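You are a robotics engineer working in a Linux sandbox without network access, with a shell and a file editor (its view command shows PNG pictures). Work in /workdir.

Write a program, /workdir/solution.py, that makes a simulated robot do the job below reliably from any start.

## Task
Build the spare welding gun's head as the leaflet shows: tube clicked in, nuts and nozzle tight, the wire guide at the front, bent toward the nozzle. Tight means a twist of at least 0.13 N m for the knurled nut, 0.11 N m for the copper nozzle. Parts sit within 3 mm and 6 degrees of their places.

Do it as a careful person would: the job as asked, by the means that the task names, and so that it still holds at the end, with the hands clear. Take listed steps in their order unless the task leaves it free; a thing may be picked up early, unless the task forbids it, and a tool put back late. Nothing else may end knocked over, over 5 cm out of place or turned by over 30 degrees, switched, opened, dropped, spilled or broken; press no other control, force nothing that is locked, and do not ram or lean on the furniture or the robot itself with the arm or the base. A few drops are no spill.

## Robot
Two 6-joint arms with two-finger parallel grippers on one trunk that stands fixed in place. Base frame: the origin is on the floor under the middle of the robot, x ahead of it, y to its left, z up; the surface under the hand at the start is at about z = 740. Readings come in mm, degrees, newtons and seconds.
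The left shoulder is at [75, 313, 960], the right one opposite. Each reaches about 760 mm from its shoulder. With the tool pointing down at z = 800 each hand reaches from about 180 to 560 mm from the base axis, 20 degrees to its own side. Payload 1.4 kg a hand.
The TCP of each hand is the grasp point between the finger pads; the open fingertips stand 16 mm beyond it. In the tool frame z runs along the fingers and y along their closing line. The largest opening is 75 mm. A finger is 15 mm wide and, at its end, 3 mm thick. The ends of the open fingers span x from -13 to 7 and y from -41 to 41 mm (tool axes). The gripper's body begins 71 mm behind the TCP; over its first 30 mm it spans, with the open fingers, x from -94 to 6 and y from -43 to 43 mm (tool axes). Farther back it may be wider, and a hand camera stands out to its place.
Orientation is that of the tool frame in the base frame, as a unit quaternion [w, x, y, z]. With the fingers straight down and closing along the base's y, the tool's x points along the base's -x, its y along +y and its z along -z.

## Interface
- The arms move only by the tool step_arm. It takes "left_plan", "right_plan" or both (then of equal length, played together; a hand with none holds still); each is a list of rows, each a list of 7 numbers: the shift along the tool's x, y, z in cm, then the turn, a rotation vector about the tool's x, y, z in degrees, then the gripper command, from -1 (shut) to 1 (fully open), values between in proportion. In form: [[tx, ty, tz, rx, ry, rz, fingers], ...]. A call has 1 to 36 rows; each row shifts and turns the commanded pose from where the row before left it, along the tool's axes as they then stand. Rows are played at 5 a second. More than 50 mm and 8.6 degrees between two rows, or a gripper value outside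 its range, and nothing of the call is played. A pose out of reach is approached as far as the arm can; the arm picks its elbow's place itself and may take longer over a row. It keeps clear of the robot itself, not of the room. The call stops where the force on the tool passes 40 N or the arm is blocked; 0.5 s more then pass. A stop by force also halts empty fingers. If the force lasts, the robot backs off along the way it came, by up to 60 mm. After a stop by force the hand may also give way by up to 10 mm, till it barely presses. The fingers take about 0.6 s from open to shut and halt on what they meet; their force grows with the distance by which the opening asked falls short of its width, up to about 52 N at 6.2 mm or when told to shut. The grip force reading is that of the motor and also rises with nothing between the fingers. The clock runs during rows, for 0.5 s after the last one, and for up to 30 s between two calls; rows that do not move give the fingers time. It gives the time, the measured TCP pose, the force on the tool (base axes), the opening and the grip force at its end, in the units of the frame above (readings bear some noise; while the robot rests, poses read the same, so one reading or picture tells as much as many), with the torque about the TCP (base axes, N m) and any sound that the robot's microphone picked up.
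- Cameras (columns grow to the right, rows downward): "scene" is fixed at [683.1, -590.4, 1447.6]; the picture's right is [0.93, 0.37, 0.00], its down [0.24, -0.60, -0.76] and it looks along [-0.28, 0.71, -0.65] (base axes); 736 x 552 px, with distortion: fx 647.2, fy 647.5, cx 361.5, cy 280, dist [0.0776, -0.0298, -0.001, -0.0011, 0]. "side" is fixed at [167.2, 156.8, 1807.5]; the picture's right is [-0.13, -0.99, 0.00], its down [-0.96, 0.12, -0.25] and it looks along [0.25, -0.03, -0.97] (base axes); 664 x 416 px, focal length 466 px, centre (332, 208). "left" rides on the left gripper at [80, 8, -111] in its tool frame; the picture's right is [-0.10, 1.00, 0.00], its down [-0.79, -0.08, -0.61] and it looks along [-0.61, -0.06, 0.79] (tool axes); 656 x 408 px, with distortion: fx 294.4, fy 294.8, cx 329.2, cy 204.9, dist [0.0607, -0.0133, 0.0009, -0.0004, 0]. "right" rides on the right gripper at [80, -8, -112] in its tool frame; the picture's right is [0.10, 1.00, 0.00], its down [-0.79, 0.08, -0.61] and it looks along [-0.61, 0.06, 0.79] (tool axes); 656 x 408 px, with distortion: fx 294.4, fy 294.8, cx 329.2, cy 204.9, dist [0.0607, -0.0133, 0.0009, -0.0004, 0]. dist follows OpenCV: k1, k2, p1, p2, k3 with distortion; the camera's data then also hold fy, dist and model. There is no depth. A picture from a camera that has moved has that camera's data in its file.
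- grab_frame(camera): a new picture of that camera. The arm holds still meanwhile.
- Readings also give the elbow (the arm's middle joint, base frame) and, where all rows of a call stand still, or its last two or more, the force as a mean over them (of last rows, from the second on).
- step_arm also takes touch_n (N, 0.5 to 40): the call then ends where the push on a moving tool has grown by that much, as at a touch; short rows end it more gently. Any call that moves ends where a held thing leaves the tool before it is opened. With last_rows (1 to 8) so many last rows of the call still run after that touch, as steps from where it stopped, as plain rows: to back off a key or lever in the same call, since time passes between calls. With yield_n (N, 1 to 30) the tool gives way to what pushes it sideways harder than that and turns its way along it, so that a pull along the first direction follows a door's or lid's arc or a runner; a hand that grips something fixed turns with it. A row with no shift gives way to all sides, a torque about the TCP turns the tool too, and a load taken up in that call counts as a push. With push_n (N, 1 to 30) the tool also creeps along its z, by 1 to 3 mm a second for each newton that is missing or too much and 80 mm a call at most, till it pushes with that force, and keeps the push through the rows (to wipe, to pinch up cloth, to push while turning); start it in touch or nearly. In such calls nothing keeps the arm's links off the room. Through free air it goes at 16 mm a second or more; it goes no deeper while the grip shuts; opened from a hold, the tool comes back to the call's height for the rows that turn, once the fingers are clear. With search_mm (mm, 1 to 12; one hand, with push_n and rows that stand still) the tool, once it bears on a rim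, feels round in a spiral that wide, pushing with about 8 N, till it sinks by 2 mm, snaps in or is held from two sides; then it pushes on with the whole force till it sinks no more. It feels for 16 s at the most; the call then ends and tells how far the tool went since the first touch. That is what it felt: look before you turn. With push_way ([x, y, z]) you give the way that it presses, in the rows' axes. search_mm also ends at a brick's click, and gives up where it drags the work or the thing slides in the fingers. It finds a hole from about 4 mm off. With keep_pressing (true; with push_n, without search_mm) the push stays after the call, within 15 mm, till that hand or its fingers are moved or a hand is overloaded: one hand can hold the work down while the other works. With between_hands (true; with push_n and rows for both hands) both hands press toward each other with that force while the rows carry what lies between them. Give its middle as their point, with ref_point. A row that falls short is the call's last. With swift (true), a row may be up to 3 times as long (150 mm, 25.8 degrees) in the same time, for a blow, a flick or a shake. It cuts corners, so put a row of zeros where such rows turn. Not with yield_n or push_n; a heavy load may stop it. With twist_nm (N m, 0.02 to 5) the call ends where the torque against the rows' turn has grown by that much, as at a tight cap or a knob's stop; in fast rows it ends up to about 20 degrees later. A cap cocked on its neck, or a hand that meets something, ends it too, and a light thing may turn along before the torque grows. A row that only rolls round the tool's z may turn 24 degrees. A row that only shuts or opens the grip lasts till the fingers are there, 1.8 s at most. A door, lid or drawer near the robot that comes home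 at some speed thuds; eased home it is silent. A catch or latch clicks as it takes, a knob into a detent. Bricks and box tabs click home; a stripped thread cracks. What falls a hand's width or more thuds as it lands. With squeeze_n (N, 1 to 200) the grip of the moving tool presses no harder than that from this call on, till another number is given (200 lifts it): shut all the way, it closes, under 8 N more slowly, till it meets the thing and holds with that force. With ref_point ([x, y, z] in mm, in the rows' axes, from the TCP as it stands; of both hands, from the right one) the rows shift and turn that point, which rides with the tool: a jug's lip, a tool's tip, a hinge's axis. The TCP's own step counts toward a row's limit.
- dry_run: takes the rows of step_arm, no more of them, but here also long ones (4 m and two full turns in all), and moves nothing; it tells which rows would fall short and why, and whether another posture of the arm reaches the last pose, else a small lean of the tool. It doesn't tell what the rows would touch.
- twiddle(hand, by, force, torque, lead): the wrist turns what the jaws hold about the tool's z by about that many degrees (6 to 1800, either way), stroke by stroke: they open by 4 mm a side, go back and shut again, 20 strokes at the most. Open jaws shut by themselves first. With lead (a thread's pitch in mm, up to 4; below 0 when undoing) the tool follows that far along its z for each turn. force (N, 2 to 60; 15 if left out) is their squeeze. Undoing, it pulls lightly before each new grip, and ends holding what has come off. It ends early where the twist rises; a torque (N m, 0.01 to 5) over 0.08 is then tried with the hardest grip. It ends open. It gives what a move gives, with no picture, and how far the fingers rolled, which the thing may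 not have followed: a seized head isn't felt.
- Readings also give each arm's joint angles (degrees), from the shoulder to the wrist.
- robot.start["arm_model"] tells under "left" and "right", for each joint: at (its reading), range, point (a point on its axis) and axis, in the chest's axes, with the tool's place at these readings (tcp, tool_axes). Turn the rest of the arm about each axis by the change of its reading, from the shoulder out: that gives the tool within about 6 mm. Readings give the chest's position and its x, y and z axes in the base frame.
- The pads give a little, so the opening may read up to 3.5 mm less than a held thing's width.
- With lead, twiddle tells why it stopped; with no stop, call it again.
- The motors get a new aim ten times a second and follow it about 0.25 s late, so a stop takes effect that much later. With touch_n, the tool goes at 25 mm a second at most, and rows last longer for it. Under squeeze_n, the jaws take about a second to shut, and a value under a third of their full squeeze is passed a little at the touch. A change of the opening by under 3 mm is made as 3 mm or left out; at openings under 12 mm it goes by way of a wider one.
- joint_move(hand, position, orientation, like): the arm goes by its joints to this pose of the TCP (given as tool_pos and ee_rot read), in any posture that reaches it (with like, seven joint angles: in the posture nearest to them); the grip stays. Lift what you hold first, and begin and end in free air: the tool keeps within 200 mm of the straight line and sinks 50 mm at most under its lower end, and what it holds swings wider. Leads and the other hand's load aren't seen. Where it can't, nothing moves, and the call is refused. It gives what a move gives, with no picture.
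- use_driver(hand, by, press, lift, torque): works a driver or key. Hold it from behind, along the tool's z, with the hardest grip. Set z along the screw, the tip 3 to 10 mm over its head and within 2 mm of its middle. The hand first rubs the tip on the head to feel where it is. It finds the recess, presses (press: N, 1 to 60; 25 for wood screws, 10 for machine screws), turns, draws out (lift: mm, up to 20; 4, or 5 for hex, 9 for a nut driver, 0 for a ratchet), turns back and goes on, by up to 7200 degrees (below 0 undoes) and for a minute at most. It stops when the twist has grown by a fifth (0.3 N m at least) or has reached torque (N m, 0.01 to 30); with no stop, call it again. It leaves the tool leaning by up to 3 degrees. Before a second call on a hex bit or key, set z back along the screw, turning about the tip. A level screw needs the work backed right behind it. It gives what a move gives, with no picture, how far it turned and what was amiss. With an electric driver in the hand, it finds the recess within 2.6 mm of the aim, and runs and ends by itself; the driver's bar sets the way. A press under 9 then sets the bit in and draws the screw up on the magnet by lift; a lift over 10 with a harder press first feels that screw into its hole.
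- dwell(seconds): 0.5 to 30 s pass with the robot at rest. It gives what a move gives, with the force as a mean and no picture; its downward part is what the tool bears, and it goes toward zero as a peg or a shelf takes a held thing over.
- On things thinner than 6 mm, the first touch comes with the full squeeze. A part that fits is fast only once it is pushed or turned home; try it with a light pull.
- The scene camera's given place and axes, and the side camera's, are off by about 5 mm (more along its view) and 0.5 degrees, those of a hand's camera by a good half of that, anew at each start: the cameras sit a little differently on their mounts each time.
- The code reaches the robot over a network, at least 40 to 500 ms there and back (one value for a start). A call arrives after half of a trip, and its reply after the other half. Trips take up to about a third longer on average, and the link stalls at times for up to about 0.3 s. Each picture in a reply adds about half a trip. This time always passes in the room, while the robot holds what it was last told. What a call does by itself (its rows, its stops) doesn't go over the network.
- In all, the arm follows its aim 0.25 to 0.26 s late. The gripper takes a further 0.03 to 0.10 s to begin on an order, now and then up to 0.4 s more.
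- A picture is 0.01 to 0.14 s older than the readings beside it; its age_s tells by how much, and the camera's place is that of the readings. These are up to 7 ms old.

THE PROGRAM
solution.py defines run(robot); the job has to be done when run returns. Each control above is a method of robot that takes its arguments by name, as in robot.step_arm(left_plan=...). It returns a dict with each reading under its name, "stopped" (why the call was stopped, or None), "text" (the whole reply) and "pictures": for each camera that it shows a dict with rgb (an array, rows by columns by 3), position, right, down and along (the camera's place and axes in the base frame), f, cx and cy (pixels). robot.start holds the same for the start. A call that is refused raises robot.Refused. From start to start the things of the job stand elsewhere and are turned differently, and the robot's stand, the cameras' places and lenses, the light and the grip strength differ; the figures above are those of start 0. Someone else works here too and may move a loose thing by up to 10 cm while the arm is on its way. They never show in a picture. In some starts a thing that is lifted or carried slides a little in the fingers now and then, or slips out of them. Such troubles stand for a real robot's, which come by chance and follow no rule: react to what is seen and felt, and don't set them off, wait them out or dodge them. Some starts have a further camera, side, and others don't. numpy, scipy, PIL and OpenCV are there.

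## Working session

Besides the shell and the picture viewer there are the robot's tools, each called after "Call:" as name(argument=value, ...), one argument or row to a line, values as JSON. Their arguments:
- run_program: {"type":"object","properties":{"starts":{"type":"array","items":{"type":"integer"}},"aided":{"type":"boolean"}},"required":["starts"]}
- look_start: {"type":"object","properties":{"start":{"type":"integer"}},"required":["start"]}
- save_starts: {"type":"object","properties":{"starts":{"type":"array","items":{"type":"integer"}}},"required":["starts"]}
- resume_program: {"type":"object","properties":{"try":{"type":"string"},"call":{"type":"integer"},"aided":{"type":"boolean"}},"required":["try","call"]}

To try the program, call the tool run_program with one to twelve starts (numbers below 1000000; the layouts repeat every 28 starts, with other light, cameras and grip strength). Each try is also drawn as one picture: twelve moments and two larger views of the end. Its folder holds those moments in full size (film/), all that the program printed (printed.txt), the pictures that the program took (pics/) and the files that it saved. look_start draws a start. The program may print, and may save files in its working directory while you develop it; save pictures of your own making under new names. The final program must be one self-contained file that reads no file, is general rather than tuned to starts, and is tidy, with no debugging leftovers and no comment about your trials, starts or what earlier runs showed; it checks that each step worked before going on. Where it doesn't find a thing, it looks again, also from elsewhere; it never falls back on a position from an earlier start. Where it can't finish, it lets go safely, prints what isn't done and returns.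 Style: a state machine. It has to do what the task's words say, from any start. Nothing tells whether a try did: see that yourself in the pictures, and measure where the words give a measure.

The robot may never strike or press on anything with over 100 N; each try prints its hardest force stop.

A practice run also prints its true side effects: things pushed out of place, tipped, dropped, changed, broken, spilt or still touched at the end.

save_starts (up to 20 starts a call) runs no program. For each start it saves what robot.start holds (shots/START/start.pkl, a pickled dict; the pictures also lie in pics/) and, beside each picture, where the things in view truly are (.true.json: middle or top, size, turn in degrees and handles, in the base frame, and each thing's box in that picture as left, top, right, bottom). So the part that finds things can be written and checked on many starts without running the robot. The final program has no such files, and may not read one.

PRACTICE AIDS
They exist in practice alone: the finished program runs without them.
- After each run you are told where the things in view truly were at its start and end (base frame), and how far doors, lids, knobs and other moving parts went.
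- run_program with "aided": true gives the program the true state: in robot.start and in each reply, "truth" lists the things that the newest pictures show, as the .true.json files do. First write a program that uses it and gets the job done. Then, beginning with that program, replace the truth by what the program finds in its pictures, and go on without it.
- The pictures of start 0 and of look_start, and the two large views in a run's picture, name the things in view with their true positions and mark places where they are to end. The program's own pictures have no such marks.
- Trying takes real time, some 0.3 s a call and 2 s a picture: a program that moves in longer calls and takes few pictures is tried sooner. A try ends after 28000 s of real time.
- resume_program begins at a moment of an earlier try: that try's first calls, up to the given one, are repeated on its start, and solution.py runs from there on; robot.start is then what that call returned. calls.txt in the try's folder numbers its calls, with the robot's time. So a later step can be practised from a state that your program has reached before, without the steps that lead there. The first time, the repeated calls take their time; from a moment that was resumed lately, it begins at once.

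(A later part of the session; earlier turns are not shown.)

```bash
cd /workdir; cat src/a_geometry.py src/b_shapes.py
```

```text
"""Builds the welding gun's head as its leaflet shows.

Everything is planned in the gun's frame: origin on the table under the head, x toward the grip,
y toward the back, z up (mm, degrees). The hand cameras are matched to edge models of the gun and
of the parts; each match also refines a model of the arms' errors. A state machine (class Job)
takes the parts one by one through finding, picking, fitting, fastening and checking.
"""
import contextlib
import math

import cv2
import numpy as np
from scipy.spatial import ConvexHull, cKDTree
from scipy.spatial.transform import Rotation

# ---------------------------------------------------------------------------------------------
# Poses and arm kinematics
# ---------------------------------------------------------------------------------------------

RAD = math.pi / 180
EX, EY, EZ = np.eye(3)
HANDS = ("left", "right")
SIDE = {"left": 1, "right": -1}
JOINT_RANGE = np.array([[-148, 173], [-88, 118], [24, 175], [-88, 88], [20, 160], [-118, 118]], float)
SHOULDER = np.array([60.0, 300.0, 960.0])
UPPER_ARM, FOREARM, WRIST_LINK = 264.0, np.array([-60.0, 0.0, 245.0]), 74.0
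WRIST_TO_TCP = np.array([44.0, 0.0, 166.3])
FULL_GAP = 75.0


def shift(x=0.0, y=0.0, z=0.0):
    """Translation; arrays give an array of poses."""
    T = np.zeros(np.broadcast(x, y, z).shape + (4, 4)) + np.eye(4)
    T[..., 0, 3], T[..., 1, 3], T[..., 2, 3] = x, y, z
    return T


def turn(axis, degrees):
    """Rotation about axis 0, 1 or 2; an array of angles gives an array of poses."""
    a = np.asarray(degrees, float) * RAD
    i, j = (axis + 1) % 3, (axis + 2) % 3
    T = np.zeros(a.shape + (4, 4))
    T[..., 3, 3] = T[..., axis, axis] = 1
    T[..., i, i] = T[..., j, j] = np.cos(a)
    T[..., j, i] = np.sin(a)
    T[..., i, j] = -T[..., j, i]
    return T


def inverse(T):
    out = np.zeros(T.shape)
    Rt = np.swapaxes(T[..., :3, :3], -1, -2)
    out[..., :3, :3] = Rt
    out[..., :3, 3] = -(Rt @ T[..., :3, 3:])[..., 0]
    out[..., 3, 3] = 1
    return out


def apply(T, points):
    points = np.asarray(points)
    if points.ndim == 1:
        return T[..., :3, :3] @ points + T[..., :3, 3]
    return points @ np.swapaxes(T[..., :3, :3], -1, -2) + T[..., None, :3, 3]


def twist(v):
    """Pose from a shift (mm) and a rotation vector (degrees)."""
    T = shift(*v[:3])
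    T[:3, :3] = Rotation.from_rotvec(np.asarray(v[3:]) * RAD).as_matrix()
    return T


def untwist(T):
    return np.r_[T[:3, 3], Rotation.from_matrix(T[:3, :3]).as_rotvec() / RAD]


def adjoint(T):
    """Carries a small twist from the frame T into its parent's."""
    A = np.zeros((6, 6))
    A[:3, :3] = A[3:, 3:] = T[:3, :3]
    A[:3, 3:] = np.cross(T[:3, 3], T[:3, :3].T).T * RAD
    return A


def blend(A, B, share):
    return A @ twist(untwist(inverse(A) @ B) * share)


def norm(v):
    return np.linalg.norm(v, axis=-1)


def within(points, corners, margin):
    """Which points lie in the box around the corners."""
    return ((points > corners.min(0) - margin) & (points < corners.max(0) + margin)).all(-1)


def lean(T):
    """Angle between a pose's z axis and the vertical."""
    return np.arccos(np.clip(T[..., 2, 2], -1, 1)) / RAD


def heading(T):
    return math.degrees(math.atan2(T[1, 0] - T[0, 1], T[0, 0] + T[1, 1]))


def tool_axes(azimuth, tilt):
    """Fingers pointing down and, by tilt, toward azimuth; the camera trails behind them."""
    return turn(2, azimuth) @ turn(1, 180 - np.asarray(tilt, float))


def arm_foot(hand):
    return shift(*(SHOULDER * [1, SIDE[hand], 1]))


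def camera_mount(hand):
    right, along = np.array([-0.097 * SIDE[hand], 0.9953, 0]), np.array([-0.6085, -0.0593 * SIDE[hand], 0.7913])
    T = shift(80, 7.8 * SIDE[hand], -111.4)
    T[:3, :3] = Rotation.from_matrix(np.c_[right, np.cross(along, right), along]).as_matrix()
    return T


def links(hand, q, flaws=(np.eye(4),) * 7):
    """Poses after each of the six joints, and of the TCP, in the arm's own frame."""
    s = SIDE[hand]
    steps = (turn(2, -s * q[..., 0]), shift(x=20) @ turn(1, q[..., 1]), shift(z=UPPER_ARM) @ turn(1, q[..., 2]),
             shift(*FOREARM) @ turn(1, q[..., 3]), shift(z=WRIST_LINK) @ turn(0, s * (90 - q[..., 4])),
             turn(2, -s * q[..., 5]), shift(*WRIST_TO_TCP))
    poses = [np.eye(4)]
    for step, flaw in zip(steps, flaws):
        poses.append(poses[-1] @ step @ flaw)
    return poses[1:]


def joints_for(hand, T):
    """Joint angles for TCP poses in the arm's own frame; out of reach the elbow comes out straight."""
    s = SIDE[hand]
    W = apply(T, -WRIST_TO_TCP)
    swing = np.arctan2(W[..., 1], W[..., 0]) / RAD
    R = turn(2, -swing) @ T
    yaw = np.arccos(np.clip(-s * R[..., 1, 2], -1, 1)) / RAD
    pitch = np.arctan2(R[..., 0, 2], R[..., 2, 2]) / RAD % 360
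    U = inverse(turn(1, pitch) @ turn(0, -s * (yaw - 90))) @ R
    roll = -s * np.arctan2(U[..., 1, 0], U[..., 0, 0]) / RAD
    out = np.hypot(W[..., 0], W[..., 1]) - 20 - WRIST_LINK * np.sin(pitch * RAD)
    up = W[..., 2] - WRIST_LINK * np.cos(pitch * RAD)
    a, b = UPPER_ARM, norm(FOREARM)
    bend = np.arccos(np.clip((out ** 2 + up ** 2 - a * a - b * b) / (2 * a * b), -1, 1))
    shoulder = (np.arctan2(out, up) - np.arctan2(b * np.sin(bend), a + b * np.cos(bend))) / RAD
    elbow = (bend - math.atan2(FOREARM[0], FOREARM[2])) / RAD
    return np.stack([-s * swing, shoulder, elbow, pitch - shoulder - elbow, yaw, roll], -1)


def joint_room(q):
    """Degrees left to the nearest joint limit; the elbow's count half, as it straightens quickly."""
    room = np.minimum(q - JOINT_RANGE[:, 0], JOINT_RANGE[:, 1] - q)
    return (room * [1, 1, 0.5, 1, 1, 1]).min(-1)


# ---------------------------------------------------------------------------------------------
# Shapes: convex solids (for hiding, colour and clearance) and the edges that pictures show
# ---------------------------------------------------------------------------------------------

class Solid:
    def __init__(self, corners, colour):
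        hull = ConvexHull(corners)
        self.corners, self.colour = np.asarray(corners, float), colour
        self.faces = self.corners[hull.simplices]
        self.normals = hull.equations[:, :3]
        self.planes = hull.equations[np.unique(hull.equations.round(3), axis=0, return_index=True)[1]]
        self.centre = (self.corners.min(0) + self.corners.max(0)) / 2
        self.radius = norm(self.corners - self.centre).max()

    def distance(self, points):
        return (points @ self.planes[:, :3].T + self.planes[:, 3]).max(-1)

    def cuts(self, points, eye, grow, start):
        """Whether the solid lies on the way from each point to the eye, from start (mm) on."""
        way = eye - points
        way /= norm(way)[:, None]
        hit = norm(np.cross(self.centre - points, way)) < self.radius + max(grow, 0)
        near = np.flatnonzero(hit)
        height = points[near] @ self.planes[:, :3].T + self.planes[:, 3] - grow
        rate = way[near] @ self.planes[:, :3].T + 1e-9
        at = -height / rate
        enter = np.maximum(np.where(rate < 0, at, -np.inf).max(1), start)
        leave = np.minimum(np.where(rate > 0, at, np.inf).min(1), norm(eye - points[near]))
        hit[near] = enter < leave
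        return hit


class Shape:
    """An edge sample holds: point, tangent, the normals of its two faces, rounding, kind.
    Kind 0 is a fixed edge; kinds -1 and 1 are the two outlines of a cone, which follow the eye."""

    def __init__(self):
        self.solids = []
        self.samples = np.zeros((0, 14))
        self._skin = None

    def _add(self, points, tangent, n1, n2, rounding=0.0, kind=0):
        rows = np.zeros((len(points), 14))
        rows[:, :3], rows[:, 3:6], rows[:, 6:9], rows[:, 9:12] = points, tangent, n1, n2
        rows[:, 12], rows[:, 13] = rounding, kind
        self.samples = np.vstack([self.samples, rows])

    def line(self, a, b, n1, n2=None, rounding=0.0):
        a, b = np.array(a, float), np.array(b, float)
        length = norm(b - a)
        end = min(1.5 / length, 0.3)
        share = np.linspace(end, 1 - end, max(2, round(1.8 * math.sqrt(length))))
        self._add(a + share[:, None] * (b - a), (b - a) / length, n1, n1 if n2 is None else n2, rounding)

    def outline(self, corners, normal):
        for i, corner in enumerate(corners):
            self.line(corner, corners[i - 1], normal)

    def square(self, centre, half):
        self.outline([np.array(centre) + [a * half, b * half, 0] for a, b in ((1, 1), (-1, 1), (-1, -1), (1, -1))], EZ)

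    def circle(self, centre, radius, up=1, slope=None, at=np.eye(4)):
        a = np.linspace(0, 2 * math.pi, round(8 + 2 * radius), endpoint=False)
        out = np.c_[np.cos(a), np.sin(a), 0 * a]
        R = at[:3, :3]
        side = up * EZ if slope is None else (out + slope * EZ) / math.hypot(1, slope)
        self._add(apply(at, centre + radius * out), np.cross(EZ, out) @ R.T, up * R[:, 2], side @ R.T)

    def block(self, low, high, colour, at=np.eye(4)):
        corners = [[x, y, z] for x in (low[0], high[0]) for y in (low[1], high[1]) for z in (low[2], high[2])]
        self.solids.append(Solid(apply(at, corners), colour))

    def box_edges(self, low, high, rounding=0.0, skip=(), at=np.eye(4)):
        ends = {-1: np.array(low, float) + rounding, 1: np.array(high, float) - rounding}
        for k in range(3):
            i, j = (k + 1) % 3, (k + 2) % 3
            for a, b in ((1, 1), (-1, 1), (-1, -1), (1, -1)):
                if (i, a) in skip or (j, b) in skip:
                    continue
                start = ends[-1].copy()
                start[i], start[j] = ends[a][i], ends[b][j]
                stop = start.copy()
                stop[k] = ends[1][k]
                self.line(apply(at, start), apply(at, stop), a * at[:3, i], b * at[:3, j], rounding)

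    def box(self, low, high, colour, rounding=0.0, skip=(), at=np.eye(4)):
        self.block(np.array(low) + 0.3 * rounding, np.array(high) - 0.3 * rounding, colour, at)
        self.box_edges(low, high, rounding, skip, at)

    def rod(self, z0, z1, r0, r1, colour, at=np.eye(4)):
        a = np.linspace(0, 2 * math.pi, 16, endpoint=False)
        rings = [np.c_[r * np.cos(a), r * np.sin(a), z + 0 * a] for z, r in ((z0, r0), (z1, r1))]
        self.solids.append(Solid(apply(at, np.vstack(rings)), colour))

    def cone(self, z0, z1, r0, r1, colour, rims=(True, True), at=np.eye(4)):
        self.rod(z0, z1, r0, r1, colour, at)
        slope = (r0 - r1) / (z1 - z0)
        for shown, z, r, up in zip(rims, (z0, z1), (r0, r1), (-1, 1)):
            if shown:
                self.circle(z * EZ, r, up, slope, at)
        share = np.linspace(0, 1, round(2 + 2.5 * math.sqrt(z1 - z0)))[1:-1]
        for kind in (-1, 1):
            self._add(apply(at, np.outer(z0 + share * (z1 - z0), EZ)), at[:3, 2], slope * EX, 0,
                      r0 + share * (r1 - r0), kind)

    def edges(self, eye):
        """Points and tangents of the edges that face the eye."""
        P, T, n1, n2 = (self.samples[:, i:i + 3] for i in (0, 3, 6, 9))
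        r, kind = self.samples[:, 12], self.samples[:, 13]
        sight = eye - P
        along = (sight * T).sum(1)
        across = sight - along[:, None] * T
        far = norm(across) + 1e-9
        across /= far[:, None]
        aside = np.cross(T, across)
        sight /= norm(sight)[:, None]
        f1, f2 = (n1 * sight).sum(1), (n2 * sight).sum(1)
        outer = (f1 > 0) != (f2 > 0)
        seen = (np.maximum(f1, f2) > 0.1) & (outer | ((r < 1.01) & (np.minimum(f1, f2) > 0.08)))
        out = np.where(outer[:, None], aside * np.sign((aside * (n1 + n2)).sum(1))[:, None], (n1 + n2) * 0.707)
        cone = kind != 0
        cos = np.clip((r - n1[:, 0] * along) / far, -1, 1)
        seen[cone] = np.abs(cos[cone]) < 0.9
        out[cone] = (across * cos[:, None] + aside * (kind * np.sqrt(1 - cos ** 2))[:, None])[cone]
        tangent = T - np.where(cone, n1[:, 0], 0)[:, None] * out
        return (P + r[:, None] * out)[seen], tangent[seen]

    def hides(self, points, eye, grow=-0.2, start=0.4):
        hidden = np.zeros(len(points), bool)
        for solid in self.solids:
            hidden |= solid.cuts(points, eye, grow, start)
        return hidden

    def distance(self, points):
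        return np.min([solid.distance(points) for solid in self.solids], 0)

    def height(self, poses):
        return (poses[..., 2, :3] @ self.corners.T).min(-1) + poses[..., 2, 3]

    def clearance(self, poses, points, most):
        """For each pose of the shape, its distance from the nearest point, up to most."""
        corners, gaps = self.corners, np.full(len(poses), float(most))
        for first in range(0, len(poses), 40):
            some = poses[first:first + 40]
            near = points[within(points, apply(some, corners).reshape(-1, 3), most)]
            local = apply(inverse(some), near)
            which, close = np.nonzero(within(local, corners, most))
            np.minimum.at(gaps, first + which, self.distance(local[which, close]))
        return gaps

    @property
    def corners(self):
        return np.vstack([solid.corners for solid in self.solids])

    @property
    def skin(self):
        """Points strewn evenly over the surface, with their normals and colours."""
        if self._skin is None:
            rng = np.random.default_rng(0)
            faces = np.vstack([s.faces for s in self.solids])
            normals = np.vstack([s.normals for s in self.solids])
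            colours = np.array([s.colour for s in self.solids for _ in s.faces])
            area = norm(np.cross(faces[:, 1] - faces[:, 0], faces[:, 2] - faces[:, 0]))
            pick = rng.choice(len(faces), 500, p=area / area.sum())
            points = (faces[pick] * rng.dirichlet([1, 1, 1], len(pick))[:, :, None]).sum(1)
            bare = self.distance(points + 0.2 * normals[pick]) > 0
            self._skin = points[bare], normals[pick][bare], colours[pick][bare]
        return self._skin


SEAT, STUD_X, STUD_TOP = 82.0, 26.0, 148.0
SOCKET_Y, LEAFLET_WIDTH = -36.0, 420.0
BLOCK_TOP, TUBE_IN_BLOCK, WIRE_IN_BLOCK = 26.0, (0, -35, 8), (0, 35, 8)
FOOT, FAR_END = (2, -1), (1, 1)


def gun_shape():
    s = Shape()
    s.box((-60, -50, 0), (60, 50, 7.7), "dark")
    for a in (-1, 1):
        for b in (-1, 1):
            s.circle(np.array([50 * a, 40 * b, 9.3]), 4.5)
        s.block((-34, 20 * a, 8), (34, 32 * a, 41.5), "dark")
        s.line((-32, 20 * a, 41.5), (32, 20 * a, 41.5), EZ)
        s.cone(SEAT, STUD_TOP - 2.5, 2.45, 2.45, "grey", (False, False), shift(x=a * STUD_X))
        s.rod(STUD_TOP - 2.5, STUD_TOP, 2.45, 1.3, "grey", shift(x=a * STUD_X))
    s.box((-36, -20, 8), (36, 20, SEAT), "grey", 3.3, [FOOT])
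    s.circle((SEAT + 0.2) * EZ, 11.0)
    s.outline([(-21.3, -20.1, 53.9), (-6.7, -20.1, 53.9), (-14, -20.1, 69)], -EY)
    grip = shift(36, 0, 70.5) @ turn(1, 11.3)
    s.block((-3, -15.5, -38), (109, 15.5, 1), "grey", grip)
    s.box((16, -5.85, -3), (45.8, 5.85, 7.2), "dark", 1.5, [FOOT], grip)
    s.rod(109, 123, 13, 13, "dark", grip @ shift(z=-19.4) @ turn(1, 90))
    return s


def plate_shape(colour, height, boss=False):
    s = Shape()
    s.box((-36, -20, 0), (36, 20, height), colour, 0.5)
    for z, up in ((height, 1), (0, -1)):
        for a in (-1, 1):
            s.circle(np.array([a * STUD_X, 0, z]), 2.95, up)
        if not boss:
            s.circle(z * EZ, 10.9, up)
    if boss:
        s.box((-9.5, -9.5, height - 0.5), (9.5, 9.5, 24), colour, 0.5, [FOOT])
        s.circle(24 * EZ, 6.25)
    return s


def nut_shape():
    s = Shape()
    s.cone(0, 9.5, 6, 6, "dark", (True, False))
    s.cone(9.5, 20.9, 9.9, 9.9, "dark")
    s.circle(20.9 * EZ, 2.7)
    s.circle(0 * EZ, 2.7, -1)
    return s


def tube_shape():
    s = Shape()
    s.cone(0, 18, 6, 6, "grey", (True, False))
    s.cone(18, 63, 7.5, 7.5, "grey")
    s.cone(63, 71, 4.45, 4.45, "grey", (False, True))
    return s


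def guide_arm_shape():
    s = Shape()
    for quarter in range(4):
        s.block((10.2, -13.75, 0), (13.75, 13.75, 11.8), "brass", turn(2, 90 * quarter))
    s.box_edges((-13.75, -13.75, 0), (13.75, 13.75, 11.8), 0.5)
    s.box((-8.85, -45.1, 0), (8.85, -13.7, 11.8), "brass", 0.5, [FAR_END])
    s.square((0, 0, 11.8), 10.2)
    s.square((0, SOCKET_Y, 11.8), 4.5)
    return s


def nozzle_shape():
    s = Shape()
    s.cone(0, 13.7, 11, 11, "copper")
    s.cone(13.7, 36, 10.3, 3.0, "copper", (False, True))
    s.circle(0 * EZ, 5.3, -1)
    return s


def wire_guide_shape():
    s = Shape()
    s.box((-3.9, -3.9, 0.8), (3.9, 3.9, 18.2), "brass", 0.3, [(2, 1)])
    s.box((-6.45, -6.45, 18), (6.45, 6.45, 43.8), "brass", 0.8)
    s.cone(43.8, 69, 2.8, 2.8, "copper", (False, False))
    s.cone(0, 40, 2.8, 2.8, "copper", (False, True), shift(z=69) @ turn(0, -32))
    return s


def block_shape():
    s = Shape()
    s.box((-21.9, -60, 0), (21.9, 60, BLOCK_TOP - 0.2), "wood")
    return s


def stand_shape():
    """The tube and the wire guide as far as they stand out of their block."""
    s = Shape()
    for part, offset in ((tube_shape(), TUBE_IN_BLOCK), (wire_guide_shape(), WIRE_IN_BLOCK)):
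        s.solids += [Solid(solid.corners + offset, solid.colour) for solid in part.solids[1:]]
        samples = part.samples + np.pad(offset, (0, 11))
        s.samples = np.vstack([s.samples, samples[samples[:, 2] >= BLOCK_TOP]])
    return s


def leaflet_shape():
    """The sheet, with the origin at the middle of its lower edge."""
    s = Shape()
    s.block((-LEAFLET_WIDTH / 2, 0, 0), (LEAFLET_WIDTH / 2, 3, 297), "white", turn(0, -27))
    return s


FINGER_FRONT, FINGER_TIP = 6.5, 16.0
FINGER_CUTS = ((FINGER_TIP, -6, 2.8), (0, -25, 5), (-14, -39, 9.5), (-35, -70, 16), (-47, -95, 21), (-71, -95, 21))


def finger_shape(side):
    """One finger in the tool's frame, its pad in the plane y = 0."""
    s = Shape()
    cuts = [[(x, y, z) for x in (back, FINGER_FRONT) for y in (0, side * thick)] for z, back, thick in FINGER_CUTS]
    s.solids = [Solid(a + b, "dark") for a, b in zip(cuts, cuts[1:])]
    return s


def open_jaws_shape():
    """The outline of the open fingers as their own camera sees it."""
    s = Shape()
    for side in (-1, 1):
        for path in ([(6.5, 2.15, 14.5), (6.5, 6.95, -13), (6.5, 18.35, -40)], [(-8.4, 0, 14), (-42.9, 2.6, -17)]):
            path = [(x, side * (FULL_GAP / 2 + y), z) for x, y, z in path]
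            for a, b in zip(path, path[1:]):
                s.line(a, b, EX)
    return s


def palm_shape():
    s = Shape()
    s.block((-94, -43, -92), (6, 43, -60), "dark")
    s.block((-96, -30, -200), (-14, 30, -92), "dark")
    return s


def camera_shape():
    s = Shape()
    s.block((-14, -12, -129), (85, 12, -115), "dark")
    s.block((-12, -21, -24), (12, 21, 1), "dark", shift(80, 0, -111.4) @ turn(1, -37.5))
    return s


def wrist_shape():
    s = Shape()
    s.block((-102, -32, 40), (32, 32, 108), "dark")
    return s


def forearm_shape():
    s = Shape()
    s.block((-95, -40, 60), (-25, 40, 280), "white")
    return s
```

```bash
cd /workdir; cat src/c_vision.py src/d_world.py
```

```text
# ---------------------------------------------------------------------------------------------
# Pictures: colours, edges, and the fit of a shape to them
# ---------------------------------------------------------------------------------------------

GAMMA = 2.2


def ramp(x, zero, one):
    return np.clip((x - zero) / (one - zero), 0, 1)


def colour_maps(rgb):
    """How much each pixel looks like each material, judged against the table's wood."""
    logs = np.log(cv2.GaussianBlur(rgb.astype(np.float32), (0, 0), 0.9) + 6)
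    tones = np.dstack([logs[..., 0] - logs[..., 1], logs[..., 2] - logs[..., 1], logs.mean(2)])
    wood = (np.abs(tones[..., 0] - 0.2) < 0.17) & (np.abs(tones[..., 1] + 0.42) < 0.16) & (tones[..., 2] > 3.9)
    tones -= np.median(tones[wood], 0) if wood.sum() > 2000 else (0.2, -0.41, 4.8)
    red, blue, light = np.moveaxis(tones, 2, 0)
    plain = ramp(red, -0.55, -0.42) * ramp(red, 0.15, 0.0) * ramp(blue, 0.72, 0.58)
    return {
        "green": ramp(red, -0.4, -0.65) * ramp(blue, 0.45, 0.25),
        "blue": ramp(red, -0.35, -0.55) * ramp(blue, 0.4, 0.6),
        "red": ramp(red, 0.5, 0.7) * ramp(blue, -0.45, -0.3),
        "copper": ramp(red, 0.1, 0.22) * ramp(red, 0.85, 0.7) * ramp(blue, 0.1, 0.0),
        "brass": ramp(blue, -0.08, -0.2) * ramp(red, 0.32, 0.22) * ramp(red, -0.25, -0.12),
        "grey": plain * ramp(blue, 0.08, 0.17) * ramp(light, -0.8, -0.55),
        "dark": plain * ramp(blue, -0.05, 0.08) * ramp(light, -0.25, -0.55),
        "white": plain * ramp(red, -0.24, -0.18) * ramp(blue, 0.12, 0.2) * ramp(light, -0.1, 0.1),
        "wood": ramp(np.abs(red), 0.16, 0.1) * ramp(np.abs(blue), 0.17, 0.1) * ramp(light, -1.2, -0.9),
    }


class Picture:
    """Works in the camera's frame. Its screens are (shape, pose) pairs that may stand in the way."""

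    def __init__(self, data):
        self.rgb = data["rgb"]
        self.size = np.array(self.rgb.shape[1::-1])
        self.focal = np.array([data["f"], data.get("fy", data["f"])])
        self.centre = np.array([data["cx"], data["cy"]]) - 0.5
        self.dist = np.array(data.get("dist", np.zeros(5)), float)
        self.light = cv2.GaussianBlur((self.rgb.astype(np.float32) / 128) ** GAMMA * 128, (0, 0), 0.6)
        self.colours = colour_maps(self.rgb)
        self.screens = []

    def pixels(self, points):
        flat = np.clip(points[..., :2] / np.maximum(points[..., 2:], 1), -1.7, 1.7)
        x, y = flat[..., 0], flat[..., 1]
        k1, k2, p1, p2, k3 = self.dist
        r = x * x + y * y
        gain = 1 + r * (k1 + r * (k2 + r * k3))
        return np.stack([x * gain + 2 * p1 * x * y + p2 * (r + 2 * x * x),
                         y * gain + p1 * (r + 2 * y * y) + 2 * p2 * x * y], -1) * self.focal + self.centre

    def rays(self, pixels):
        rays = np.c_[(pixels - self.centre) / self.focal, np.ones(len(pixels))]
        for _ in range(5):
            rays[:, :2] += 0.9 * (pixels - self.pixels(rays)) / self.focal
        return rays

    def shows(self, shape, pose, points):
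        """Which points of the shape are in the picture with nothing in front of them."""
        spots = apply(pose, points)
        seen = (spots[:, 2] > 30) & (np.abs(self.pixels(spots) - self.size / 2) < self.size / 2 - 5).all(1)
        seen[seen] = ~shape.hides(points[seen], inverse(pose)[:3, 3])
        for screen, place in self.screens:
            back = inverse(place)
            seen[seen] = ~screen.hides(apply(back, spots[seen]), back[:3, 3], 1.0, 2.5)
        return seen

    def edge_offsets(self, pixels, normals, reach):
        """The strongest edges across each pixel: how far along the normal, and how clear (0 to 1)."""
        steps = np.arange(-reach - 1.5, reach + 1.51, 0.5)
        profile = 0
        for aside in (-1, 0, 1):
            line = (pixels + aside * normals[:, ::-1] * [-1, 1])[:, None] + steps[:, None] * normals[:, None]
            profile += cv2.remap(self.light, line.astype(np.float32), None, cv2.INTER_CUBIC,
                                 borderMode=cv2.BORDER_REPLICATE) / 3
        rise = profile[:, 2:] - profile[:, :-2]
        mean = rise.mean(2)
        slope = np.sqrt(mean ** 2 + 1.5 * ((rise - mean[..., None]) ** 2).sum(2))
        a, b, c = slope[:, :-2], slope[:, 1:-1], slope[:, 2:]
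        contrast = b / GAMMA / (np.maximum(profile[:, 2:-2].mean(2), 4) / 128) ** (1 - 1 / GAMMA)
        contrast *= (b >= a) & (b > c)
        offsets = steps[2:-2] + 0.25 * (a - c) / np.minimum(a - 2 * b + c, -1e-6)
        best = np.argsort(-contrast, 1)[:, :2 + int(reach / 3)]
        return np.take_along_axis(offsets, best, 1), ramp(np.take_along_axis(contrast, best, 1), 2, 9)

    def edge_model(self, shape, pose):
        """Pixels and normals of the visible edges, and how they move with a twist of the shape."""
        points, tangents = shape.edges(inverse(pose)[:3, 3])
        seen = self.shows(shape, pose, points)
        points, tangents = points[seen], tangents[seen]
        pixels = self.pixels(apply(pose, points))
        rates = np.stack([self.pixels(apply(pose, points + 0.1 * e)) - pixels for e in np.eye(3)], 1) * 10
        along = np.einsum("ni,nij->nj", tangents, rates)
        normals = along[:, ::-1] * [-1, 1] / (norm(along)[:, None] + 1e-9)
        pull = np.einsum("nij,nj->ni", rates, normals)
        long = norm(along) > 0.25 * norm(pull)
        return pixels[long], normals[long], np.c_[pull, np.cross(points, pull) * RAD][long]

    def colour_share(self, shape, pose):
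        """The share of the visible surface that has the shape's colour."""
        points, normals, colours = shape.skin
        sight = inverse(pose)[:3, 3] - points
        facing = (normals * sight).sum(1) / norm(sight)
        seen = (facing > 0.1) & self.shows(shape, pose, points + 0.3 * normals)
        x, y = self.pixels(apply(pose, points[seen])).round().astype(int).T
        likeness = np.array([self.colours[c][j, i] for c, i, j in zip(colours[seen], x, y)])
        return likeness @ facing[seen] / facing[seen].sum() if seen.any() else 0.0

    def silhouette(self, solids, pose, size, corner=(0, 0)):
        mask = np.zeros(size[::-1], np.uint8)
        for solid in solids:
            spots = apply(pose, solid.corners)
            if spots[:, 2].min() > 5:
                outline = cv2.convexHull(((self.pixels(spots) - corner) * 8).astype(np.int32))
                cv2.fillConvexPoly(mask, outline, 1, cv2.LINE_8, 3)
        return mask


class Match:
    """The fit of a shape's edges to a picture, from a guess of its pose and that guess's covariance."""

    NOISE, STARTS = 0.6, 240

    def __init__(self, picture, shape, guess, spread):
        self.pose, self.samples, self.quality = guess, 0, 0.0
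        self.firmness, self.pull = np.zeros((6, 6)), np.zeros(6)
        prior = np.linalg.inv(spread)
        rng = np.random.default_rng(1)
        for narrowing in (1.0, 0.25, 0.0, 0.0):
            pixels, normals, rates = picture.edge_model(shape, self.pose)
            if len(pixels) < 8:
                return
            blur = narrowing * np.sqrt(np.einsum("ni,ij,nj->n", rates, spread, rates)).mean()
            offsets, clear = picture.edge_offsets(pixels, normals, round(min(2 + 3 * blur, 30)))
            starts = rng.multivariate_normal(np.zeros(6), spread, 1 + int(self.STARTS * min(blur / 3, 1)))
            starts[0] = 0
            home = untwist(inverse(self.pose) @ guess)
            step, weights, aims = self._descend(rates, offsets, clear, narrowing * starts, home, prior, blur)
            self.pose = self.pose @ twist(step)
        self.samples, self.quality = len(pixels), weights.mean()
        weights = weights / self.NOISE ** 2
        self.firmness = rates.T @ (rates * weights[:, None])
        self.pull = rates.T @ (weights * (aims - rates @ step))

    def _descend(self, rates, offsets, clear, steps, home, prior, blur):
        squares = (rates[:, :, None] * rates[:, None]).reshape(-1, 36)
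        for width in np.geomspace(min(0.7 + 0.5 * blur, 3.5), 0.6, 7):
            near = clear * np.exp(-0.5 * ((offsets - (steps @ rates.T)[..., None]) / width) ** 2)
            found = near.sum(2)
            weights = found / (found + 0.12)
            aims = (near * offsets).sum(2) / (found + 1e-12)
            away = steps - home
            score = 0.5 * np.log1p(found / 0.25).sum(1) - 0.5 * ((away @ prior) * away).sum(1)
            keep = np.argsort(-score)[:1 + int(0.6 * len(steps))]
            weights, aims = weights[keep], aims[keep]
            trust = weights / max(width, self.NOISE) ** 2
            steps = np.linalg.solve((trust @ squares).reshape(-1, 6, 6) + prior,
                                    ((trust * aims) @ rates + prior @ home)[..., None])[..., 0]
        return steps[0], weights[0], aims[0]


# ---------------------------------------------------------------------------------------------
# The estimate of the room: one Kalman filter over the arms' errors and the things' poses
# ---------------------------------------------------------------------------------------------

TABLE_HEIGHT = 740.0
FINGERS, PALM, OPEN_JAWS = {side: finger_shape(side) for side in (-1, 1)}, palm_shape(), open_jaws_shape()


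def variances(*sigmas):
    return np.diag(np.square(np.array(sigmas, float)))


class Node:
    """An uncertain pose; span names its six numbers in the filter."""

    def __init__(self, pose, span):
        self.pose, self.span = pose, span


class Belief:
    def __init__(self):
        self.cov, self.nodes = np.zeros((0, 0)), []

    def add(self, pose, cov):
        self.cov = np.pad(self.cov, (0, 6))
        self.nodes.append(Node(pose, slice(len(self.cov) - 6, len(self.cov))))
        self.reset(self.nodes[-1], pose, cov)
        return self.nodes[-1]

    def reset(self, node, pose, cov):
        self.fade(node, 0.0, cov)
        node.pose = pose

    def fade(self, node, keep, cov):
        self.cov[node.span] *= keep
        self.cov[:, node.span] *= keep
        self.cov[node.span, node.span] += (1 - keep ** 2) * cov

    def loosen(self, node, cov):
        self.cov[node.span, node.span] += cov

    def rates(self, chain):
        """The twist of a chain's end, in the gun's frame, for each number of the filter."""
        rates = np.zeros((6, len(self.cov)))
        for node, pose in chain:
            rates[:, node.span] = adjoint(pose)
        return rates

    def fuse(self, relation, pose, firmness, pull):
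        """Takes in a measured pose; relation() gives its expected value and that value's rates."""
        moved = np.zeros(len(self.cov))
        for _ in range(3):
            expected, rates = relation()
            gap = untwist(inverse(pose) @ expected) - rates @ moved
            gain = self.cov @ rates.T @ np.linalg.inv(np.eye(6) + firmness @ rates @ self.cov @ rates.T)
            step = gain @ (pull - firmness @ gap) - moved
            for node in self.nodes:
                node.pose = node.pose @ twist(step[node.span])
            moved += step
        self.cov -= gain @ firmness @ rates @ self.cov
        self.cov = (self.cov + self.cov.T) / 2


class ArmModel:
    """Where the tool and its camera truly are for given joint readings."""

    SWAY, PLAY = variances(0.7, 0.9, 0.7, 0.13, 0.13, 0.13), variances(3, 3, 3, 1.2, 1.2, 1.2)

    def __init__(self, hand, belief, base):
        self.hand, self.belief, self.base = hand, belief, base
        self.foot = belief.add(arm_foot(hand), variances(4, 4, 4, 0.6, 0.6, 0.6))
        self.flaws = []
        for axis, sigma in zip((2, 1, 1, 1, 0, 2), (1.2, 1.2, 1.5, 3.0, 1.5, 1.5)):
            self.flaws.append(belief.add(np.eye(4), variances(0.7, 0.4, 1.2, *np.where(np.arange(3) == axis, sigma, 0.15))))
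        self.flaws.append(belief.add(np.eye(4), self.SWAY))
        self.mount = belief.add(camera_mount(hand), variances(2.5, 2.5, 4, 0.35, 0.35, 0.35))
        self.q, self.gap = None, FULL_GAP

    def follow(self, q, gap):
        """The part of the error that the joints don't explain, such as their play, changes as the arm moves."""
        if self.q is not None:
            keep = math.exp(-norm(q - self.q) / 30)
            sway = self.flaws[-1]
            sway.pose = blend(np.eye(4), sway.pose, keep)
            self.belief.fade(sway, min(keep, 0.8) if norm(q - self.q) > 0.3 else keep, self.SWAY)
        self.q, self.gap = q, gap

    def doubt(self):
        """Allows for a joint that has gone through its play."""
        self.belief.loosen(self.flaws[-1], self.PLAY)

    def poses(self, q):
        foot = self.base.pose @ self.foot.pose
        return [foot @ pose for pose in links(self.hand, q, [flaw.pose for flaw in self.flaws])]

    def chain(self):
        return [(self.base, self.base.pose), (self.foot, self.base.pose @ self.foot.pose),
                *zip(self.flaws, self.poses(self.q))]

    def camera_chain(self):
        chain = self.chain()
        return chain + [(self.mount, chain[-1][1] @ self.mount.pose)]

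    @property
    def tool(self):
        return self.poses(self.q)[-1]

    @property
    def camera(self):
        return self.tool @ self.mount.pose

    @property
    def home(self):
        """Where the arm's foot stands."""
        return (self.base.pose @ self.foot.pose)[:3, 3]

    def joints(self, tool, rounds=3):
        aim = inverse(self.base.pose @ self.foot.pose) @ tool
        for _ in range(rounds):
            aim = aim @ inverse(self.poses(joints_for(self.hand, aim))[-1]) @ tool
        return joints_for(self.hand, aim)

    def gripper(self, tool, gap):
        return [(PALM, tool)] + [(FINGERS[side], tool @ shift(y=side * gap / 2)) for side in FINGERS]


class Thing:
    """Rests are the ways it can lie on the table, each with the turn after which it looks the same."""

    def __init__(self, name, shape, rests):
        self.name, self.shape, self.rests = name, shape, rests
        self.vivid = shape.solids[0].colour in ("green", "blue", "red")
        self.node = None
        self.known = self.fitted = False
        self.holder = None

    def chain(self):
        if self.holder is None:
            return [(self.node, self.node.pose)]
        chain = self.holder.chain()
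        return chain + [(self.node, chain[-1][1] @ self.node.pose)]

    @property
    def pose(self):
        return self.chain()[-1][1]


def on_table(pose, slide, spin, lift=0.2, tip=0.2):
    """Covariance, in a thing's own frame, of sliding and spinning on a level surface."""
    A = np.kron(np.eye(2), pose[:3, :3].T)
    return A @ variances(slide, slide, lift, tip, tip, spin) @ A.T


def in_hand(part, slide, swing, across=0.0, cant=0.0):
    """Covariance, in a held part's own frame, of sliding and swinging between the pads."""
    A = adjoint(inverse(part.node.pose))
    return A @ variances(slide, across, slide, cant, swing, cant) @ A.T


class View(Picture):
    """A picture of a hand's camera, tied to the estimate of the room."""

    def __init__(self, data, arm, belief, things, arms):
        super().__init__(data)
        self.arm, self.belief, self.things, self.arms = arm, belief, things, arms

    def _screen_for(self, thing):
        bodies = [(t.shape, t.pose) for t in self.things if t.known and t is not thing]
        bodies += [body for arm in self.arms for body in arm.gripper(arm.tool, arm.gap)]
        back = inverse(self.arm.camera)
        self.screens = [(shape, back @ pose) for shape, pose in bodies]

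    def _relation(self, chain):
        camera = self.arm.camera_chain()
        rates = self.belief.rates(chain) - self.belief.rates(camera)
        return inverse(camera[-1][1]) @ chain[-1][1], adjoint(inverse(chain[-1][1])) @ rates

    def _fuse(self, chain, match):
        """The edge samples share their errors, so they count for less than their number."""
        eye = inverse(match.pose)[:3, 3]
        floor = variances(0.12, 0.12, 0.12, 0.1, 0.1, 0.1)
        floor[:3, :3] += np.outer(eye, eye) * 0.003 ** 2
        soften = np.linalg.inv((1 + match.samples / 20) * np.eye(6) + match.firmness @ floor)
        self.belief.fuse(lambda: self._relation(chain()), match.pose, soften @ match.firmness, soften @ match.pull)

    def spread(self, chain):
        pose, rates = self._relation(chain)
        return pose, 2.0 * rates @ self.belief.cov @ rates.T + variances(0.3, 0.3, 0.3, 0.2, 0.2, 0.2)

    def measure_jaws(self):
        self.screens = []
        match = Match(self, OPEN_JAWS, *self.spread(self.arm.chain()))
        if match.quality > 0.6:
            self._fuse(self.arm.chain, match)
        return match.quality > 0.6

    def showing(self, thing):
        """How many of the thing's edge samples the picture should show."""
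        self._screen_for(thing)
        return len(self.edge_model(thing.shape, inverse(self.arm.camera) @ thing.pose)[0])

    def measure(self, thing, guess=None, least=0.55, jolt=None):
        """Refines the estimate with the thing's edges; false if it isn't where it is expected.
        Jolt is the covariance of a sudden shift, which is believed only if it fits clearly better."""
        self._screen_for(thing)
        pose, spread = guess or self.spread(thing.chain())
        calm = match = Match(self, thing.shape, pose, spread)
        if jolt is not None:
            jolted = Match(self, thing.shape, pose, spread + jolt)
            match = jolted if jolted.quality > calm.quality + 0.08 else calm
        if not self.accepts(thing, match, least):
            return False
        if match is not calm:
            self.belief.loosen(thing.node, jolt)
        self._fuse(thing.chain, match)
        return True

    def accepts(self, thing, match, least):
        """Clear edges make up for a dull colour."""
        colour = 0.4 if thing.vivid else min(0.45, 2 * (0.8 - match.quality))
        return match.samples >= 15 and match.quality >= least and self.colour_share(thing.shape, match.pose) >= colour

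    def likeliest(self, thing, poses):
        """The pose near which the thing fits best; the first one is favoured."""
        self._screen_for(thing)
        back, spread = inverse(self.arm.camera), self.spread(thing.chain())[1]
        matches = [Match(self, thing.shape, back @ pose, spread) for pose in poses]
        merits = [match.quality * self.accepts(thing, match, 0.5) for match in matches]
        return poses[np.argmax(merits + 0.06 * (np.arange(len(poses)) == 0))]

    def on_level(self, pixels, height):
        camera = self.arm.camera
        rays = self.rays(np.atleast_2d(pixels)) @ camera[:3, :3].T
        return camera[:3, 3] + rays * (height - camera[2, 3]) / np.minimum(rays[:, 2:], -1e-3)

    def _free(self):
        """The pixels in which no known thing can hide the one looked for."""
        hidden = np.zeros(self.size[::-1], np.uint8)
        for shape, pose in self.screens:
            hidden |= self.silhouette([s for s in shape.solids if s.colour != "wood"], pose, self.size)
        return 1 - cv2.dilate(hidden, np.ones((5, 5))).astype(np.float32)

    def _candidates(self, shape, rests):
        """Poses on the table whose outline covers a patch of the shape's colours, the best first."""
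        free = self._free()
        maps = (free * np.max([self.colours[solid.colour] for solid in shape.solids], 0), free,
                free * (1 - np.maximum(self.colours["wood"], self.colours["brass"])))
        blobs = np.uint8(free * self.colours[shape.solids[0].colour] > 0.5)
        _, _, stats, centres = cv2.connectedComponentsWithStats(cv2.morphologyEx(blobs, cv2.MORPH_CLOSE, np.ones((3, 3))))
        found = []
        for area, centre in zip(stats[1:, cv2.CC_STAT_AREA], centres[1:]):
            covers = [c for rest in rests if area > 25 for c in self._covers(shape, *rest, area, centre, maps)]
            found += sorted(covers, key=lambda c: -c[0])[:3]
        return sorted((c for c in found if c[0] > 0.35), key=lambda c: -c[0])

    def _covers(self, shape, rest, period, area, centre, maps):
        camera = self.arm.camera
        points, _, colours = shape.skin
        middle = apply(rest, points[colours == shape.solids[0].colour].mean(0))
        spot = self.on_level(centre, middle[2])[0]
        if norm(spot - camera[:3, 3]) > 750:
            return
        for yaw in np.arange(0, period, 12):
            pose = shift(*spot) @ turn(2, yaw) @ shift(*-middle) @ rest
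            corners = self.pixels(apply(inverse(camera) @ pose, shape.corners))
            corner = np.floor(corners.min(0) - 6)
            size = np.ceil(corners.max(0) + 7 - corner).astype(int)
            mask = self.silhouette(shape.solids, inverse(camera) @ pose, size, corner)
            if size.max() > 600 or not 0.12 < area / (mask.sum() + 1) < 2.5:
                continue
            reach = 3 + size.max() // 5
            ring = cv2.dilate(mask, np.ones((11, 11))) - cv2.dilate(mask, np.ones((3, 3)))
            covered, shown, foreign = (
                cv2.matchTemplate(cv2.warpAffine(image, np.c_[np.eye(2), reach - corner], (size + 2 * reach).tolist()),
                                  np.float32(kernel / kernel.sum()), cv2.TM_CCORR)
                for image, kernel in zip(maps, (mask, mask, ring)))
            _, best, _, place = cv2.minMaxLoc(covered / (0.7 * shown + 0.3) * (1 - 0.9 * foreign))
            best *= min(1, 1.5 * mask.sum() / area)
            yield best, shift(*self.on_level(centre + place - reach, middle[2])[0] - spot) @ pose

    def find(self, thing, rests, least=0.3):
        """Searches the table for a thing; gives its pose and the guess from which to measure it."""
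        self._screen_for(thing)
        best, back = (least / 2 if thing.vivid else least, None), inverse(self.arm.camera)
        for cover, pose in self._candidates(thing.shape, rests)[:6]:
            eye = inverse(back @ pose)[:3, 3]
            spread = on_table(pose, 0.008 * norm(eye), 7, 1.5, 2.5)
            spread[:3, :3] += np.outer(eye, eye) * 0.02 ** 2
            match = Match(self, thing.shape, back @ pose, spread)
            merit = match.quality * cover * self.colour_share(thing.shape, match.pose)
            if match.samples >= 15 and match.quality > 0.62 and merit > best[0]:
                best = merit, (pose, (match.pose, spread / 9))
        return best[1]

    def find_sheet(self, sheet, width):
        """The pose of a sheet that stands on the table, from the line where white meets wood."""
        self._screen_for(sheet)
        rim = (self._free() * self.colours["white"] > 0.5) & (cv2.dilate(self.colours["wood"], np.ones((5, 5))) > 0.8)
        spots = self.on_level(np.argwhere(rim)[:, ::-1], 0)[:, :2]
        spots = spots[norm(spots - self.arm.camera[:2, 3]) < 750]
        best = (60, None)
        for yaw in np.arange(-50, 51.0) if len(spots) else ():
            along, away = (spots @ turn(2, yaw)[:2, :2]).T
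            counts, marks = np.histogram(away, np.arange(-1500, 1500, 3))
            line = marks[np.convolve(counts, np.ones(3), "same").argmax()] + 1.5
            on_line = np.sort(along[np.abs(away - line) < 5])
            if len(on_line) > best[0]:
                ends = on_line[[4, -5]]
                best = len(on_line), turn(2, yaw) @ shift(ends.mean(), line) if abs(np.ptp(ends) - width) < 35 else None
        return best[1]
```

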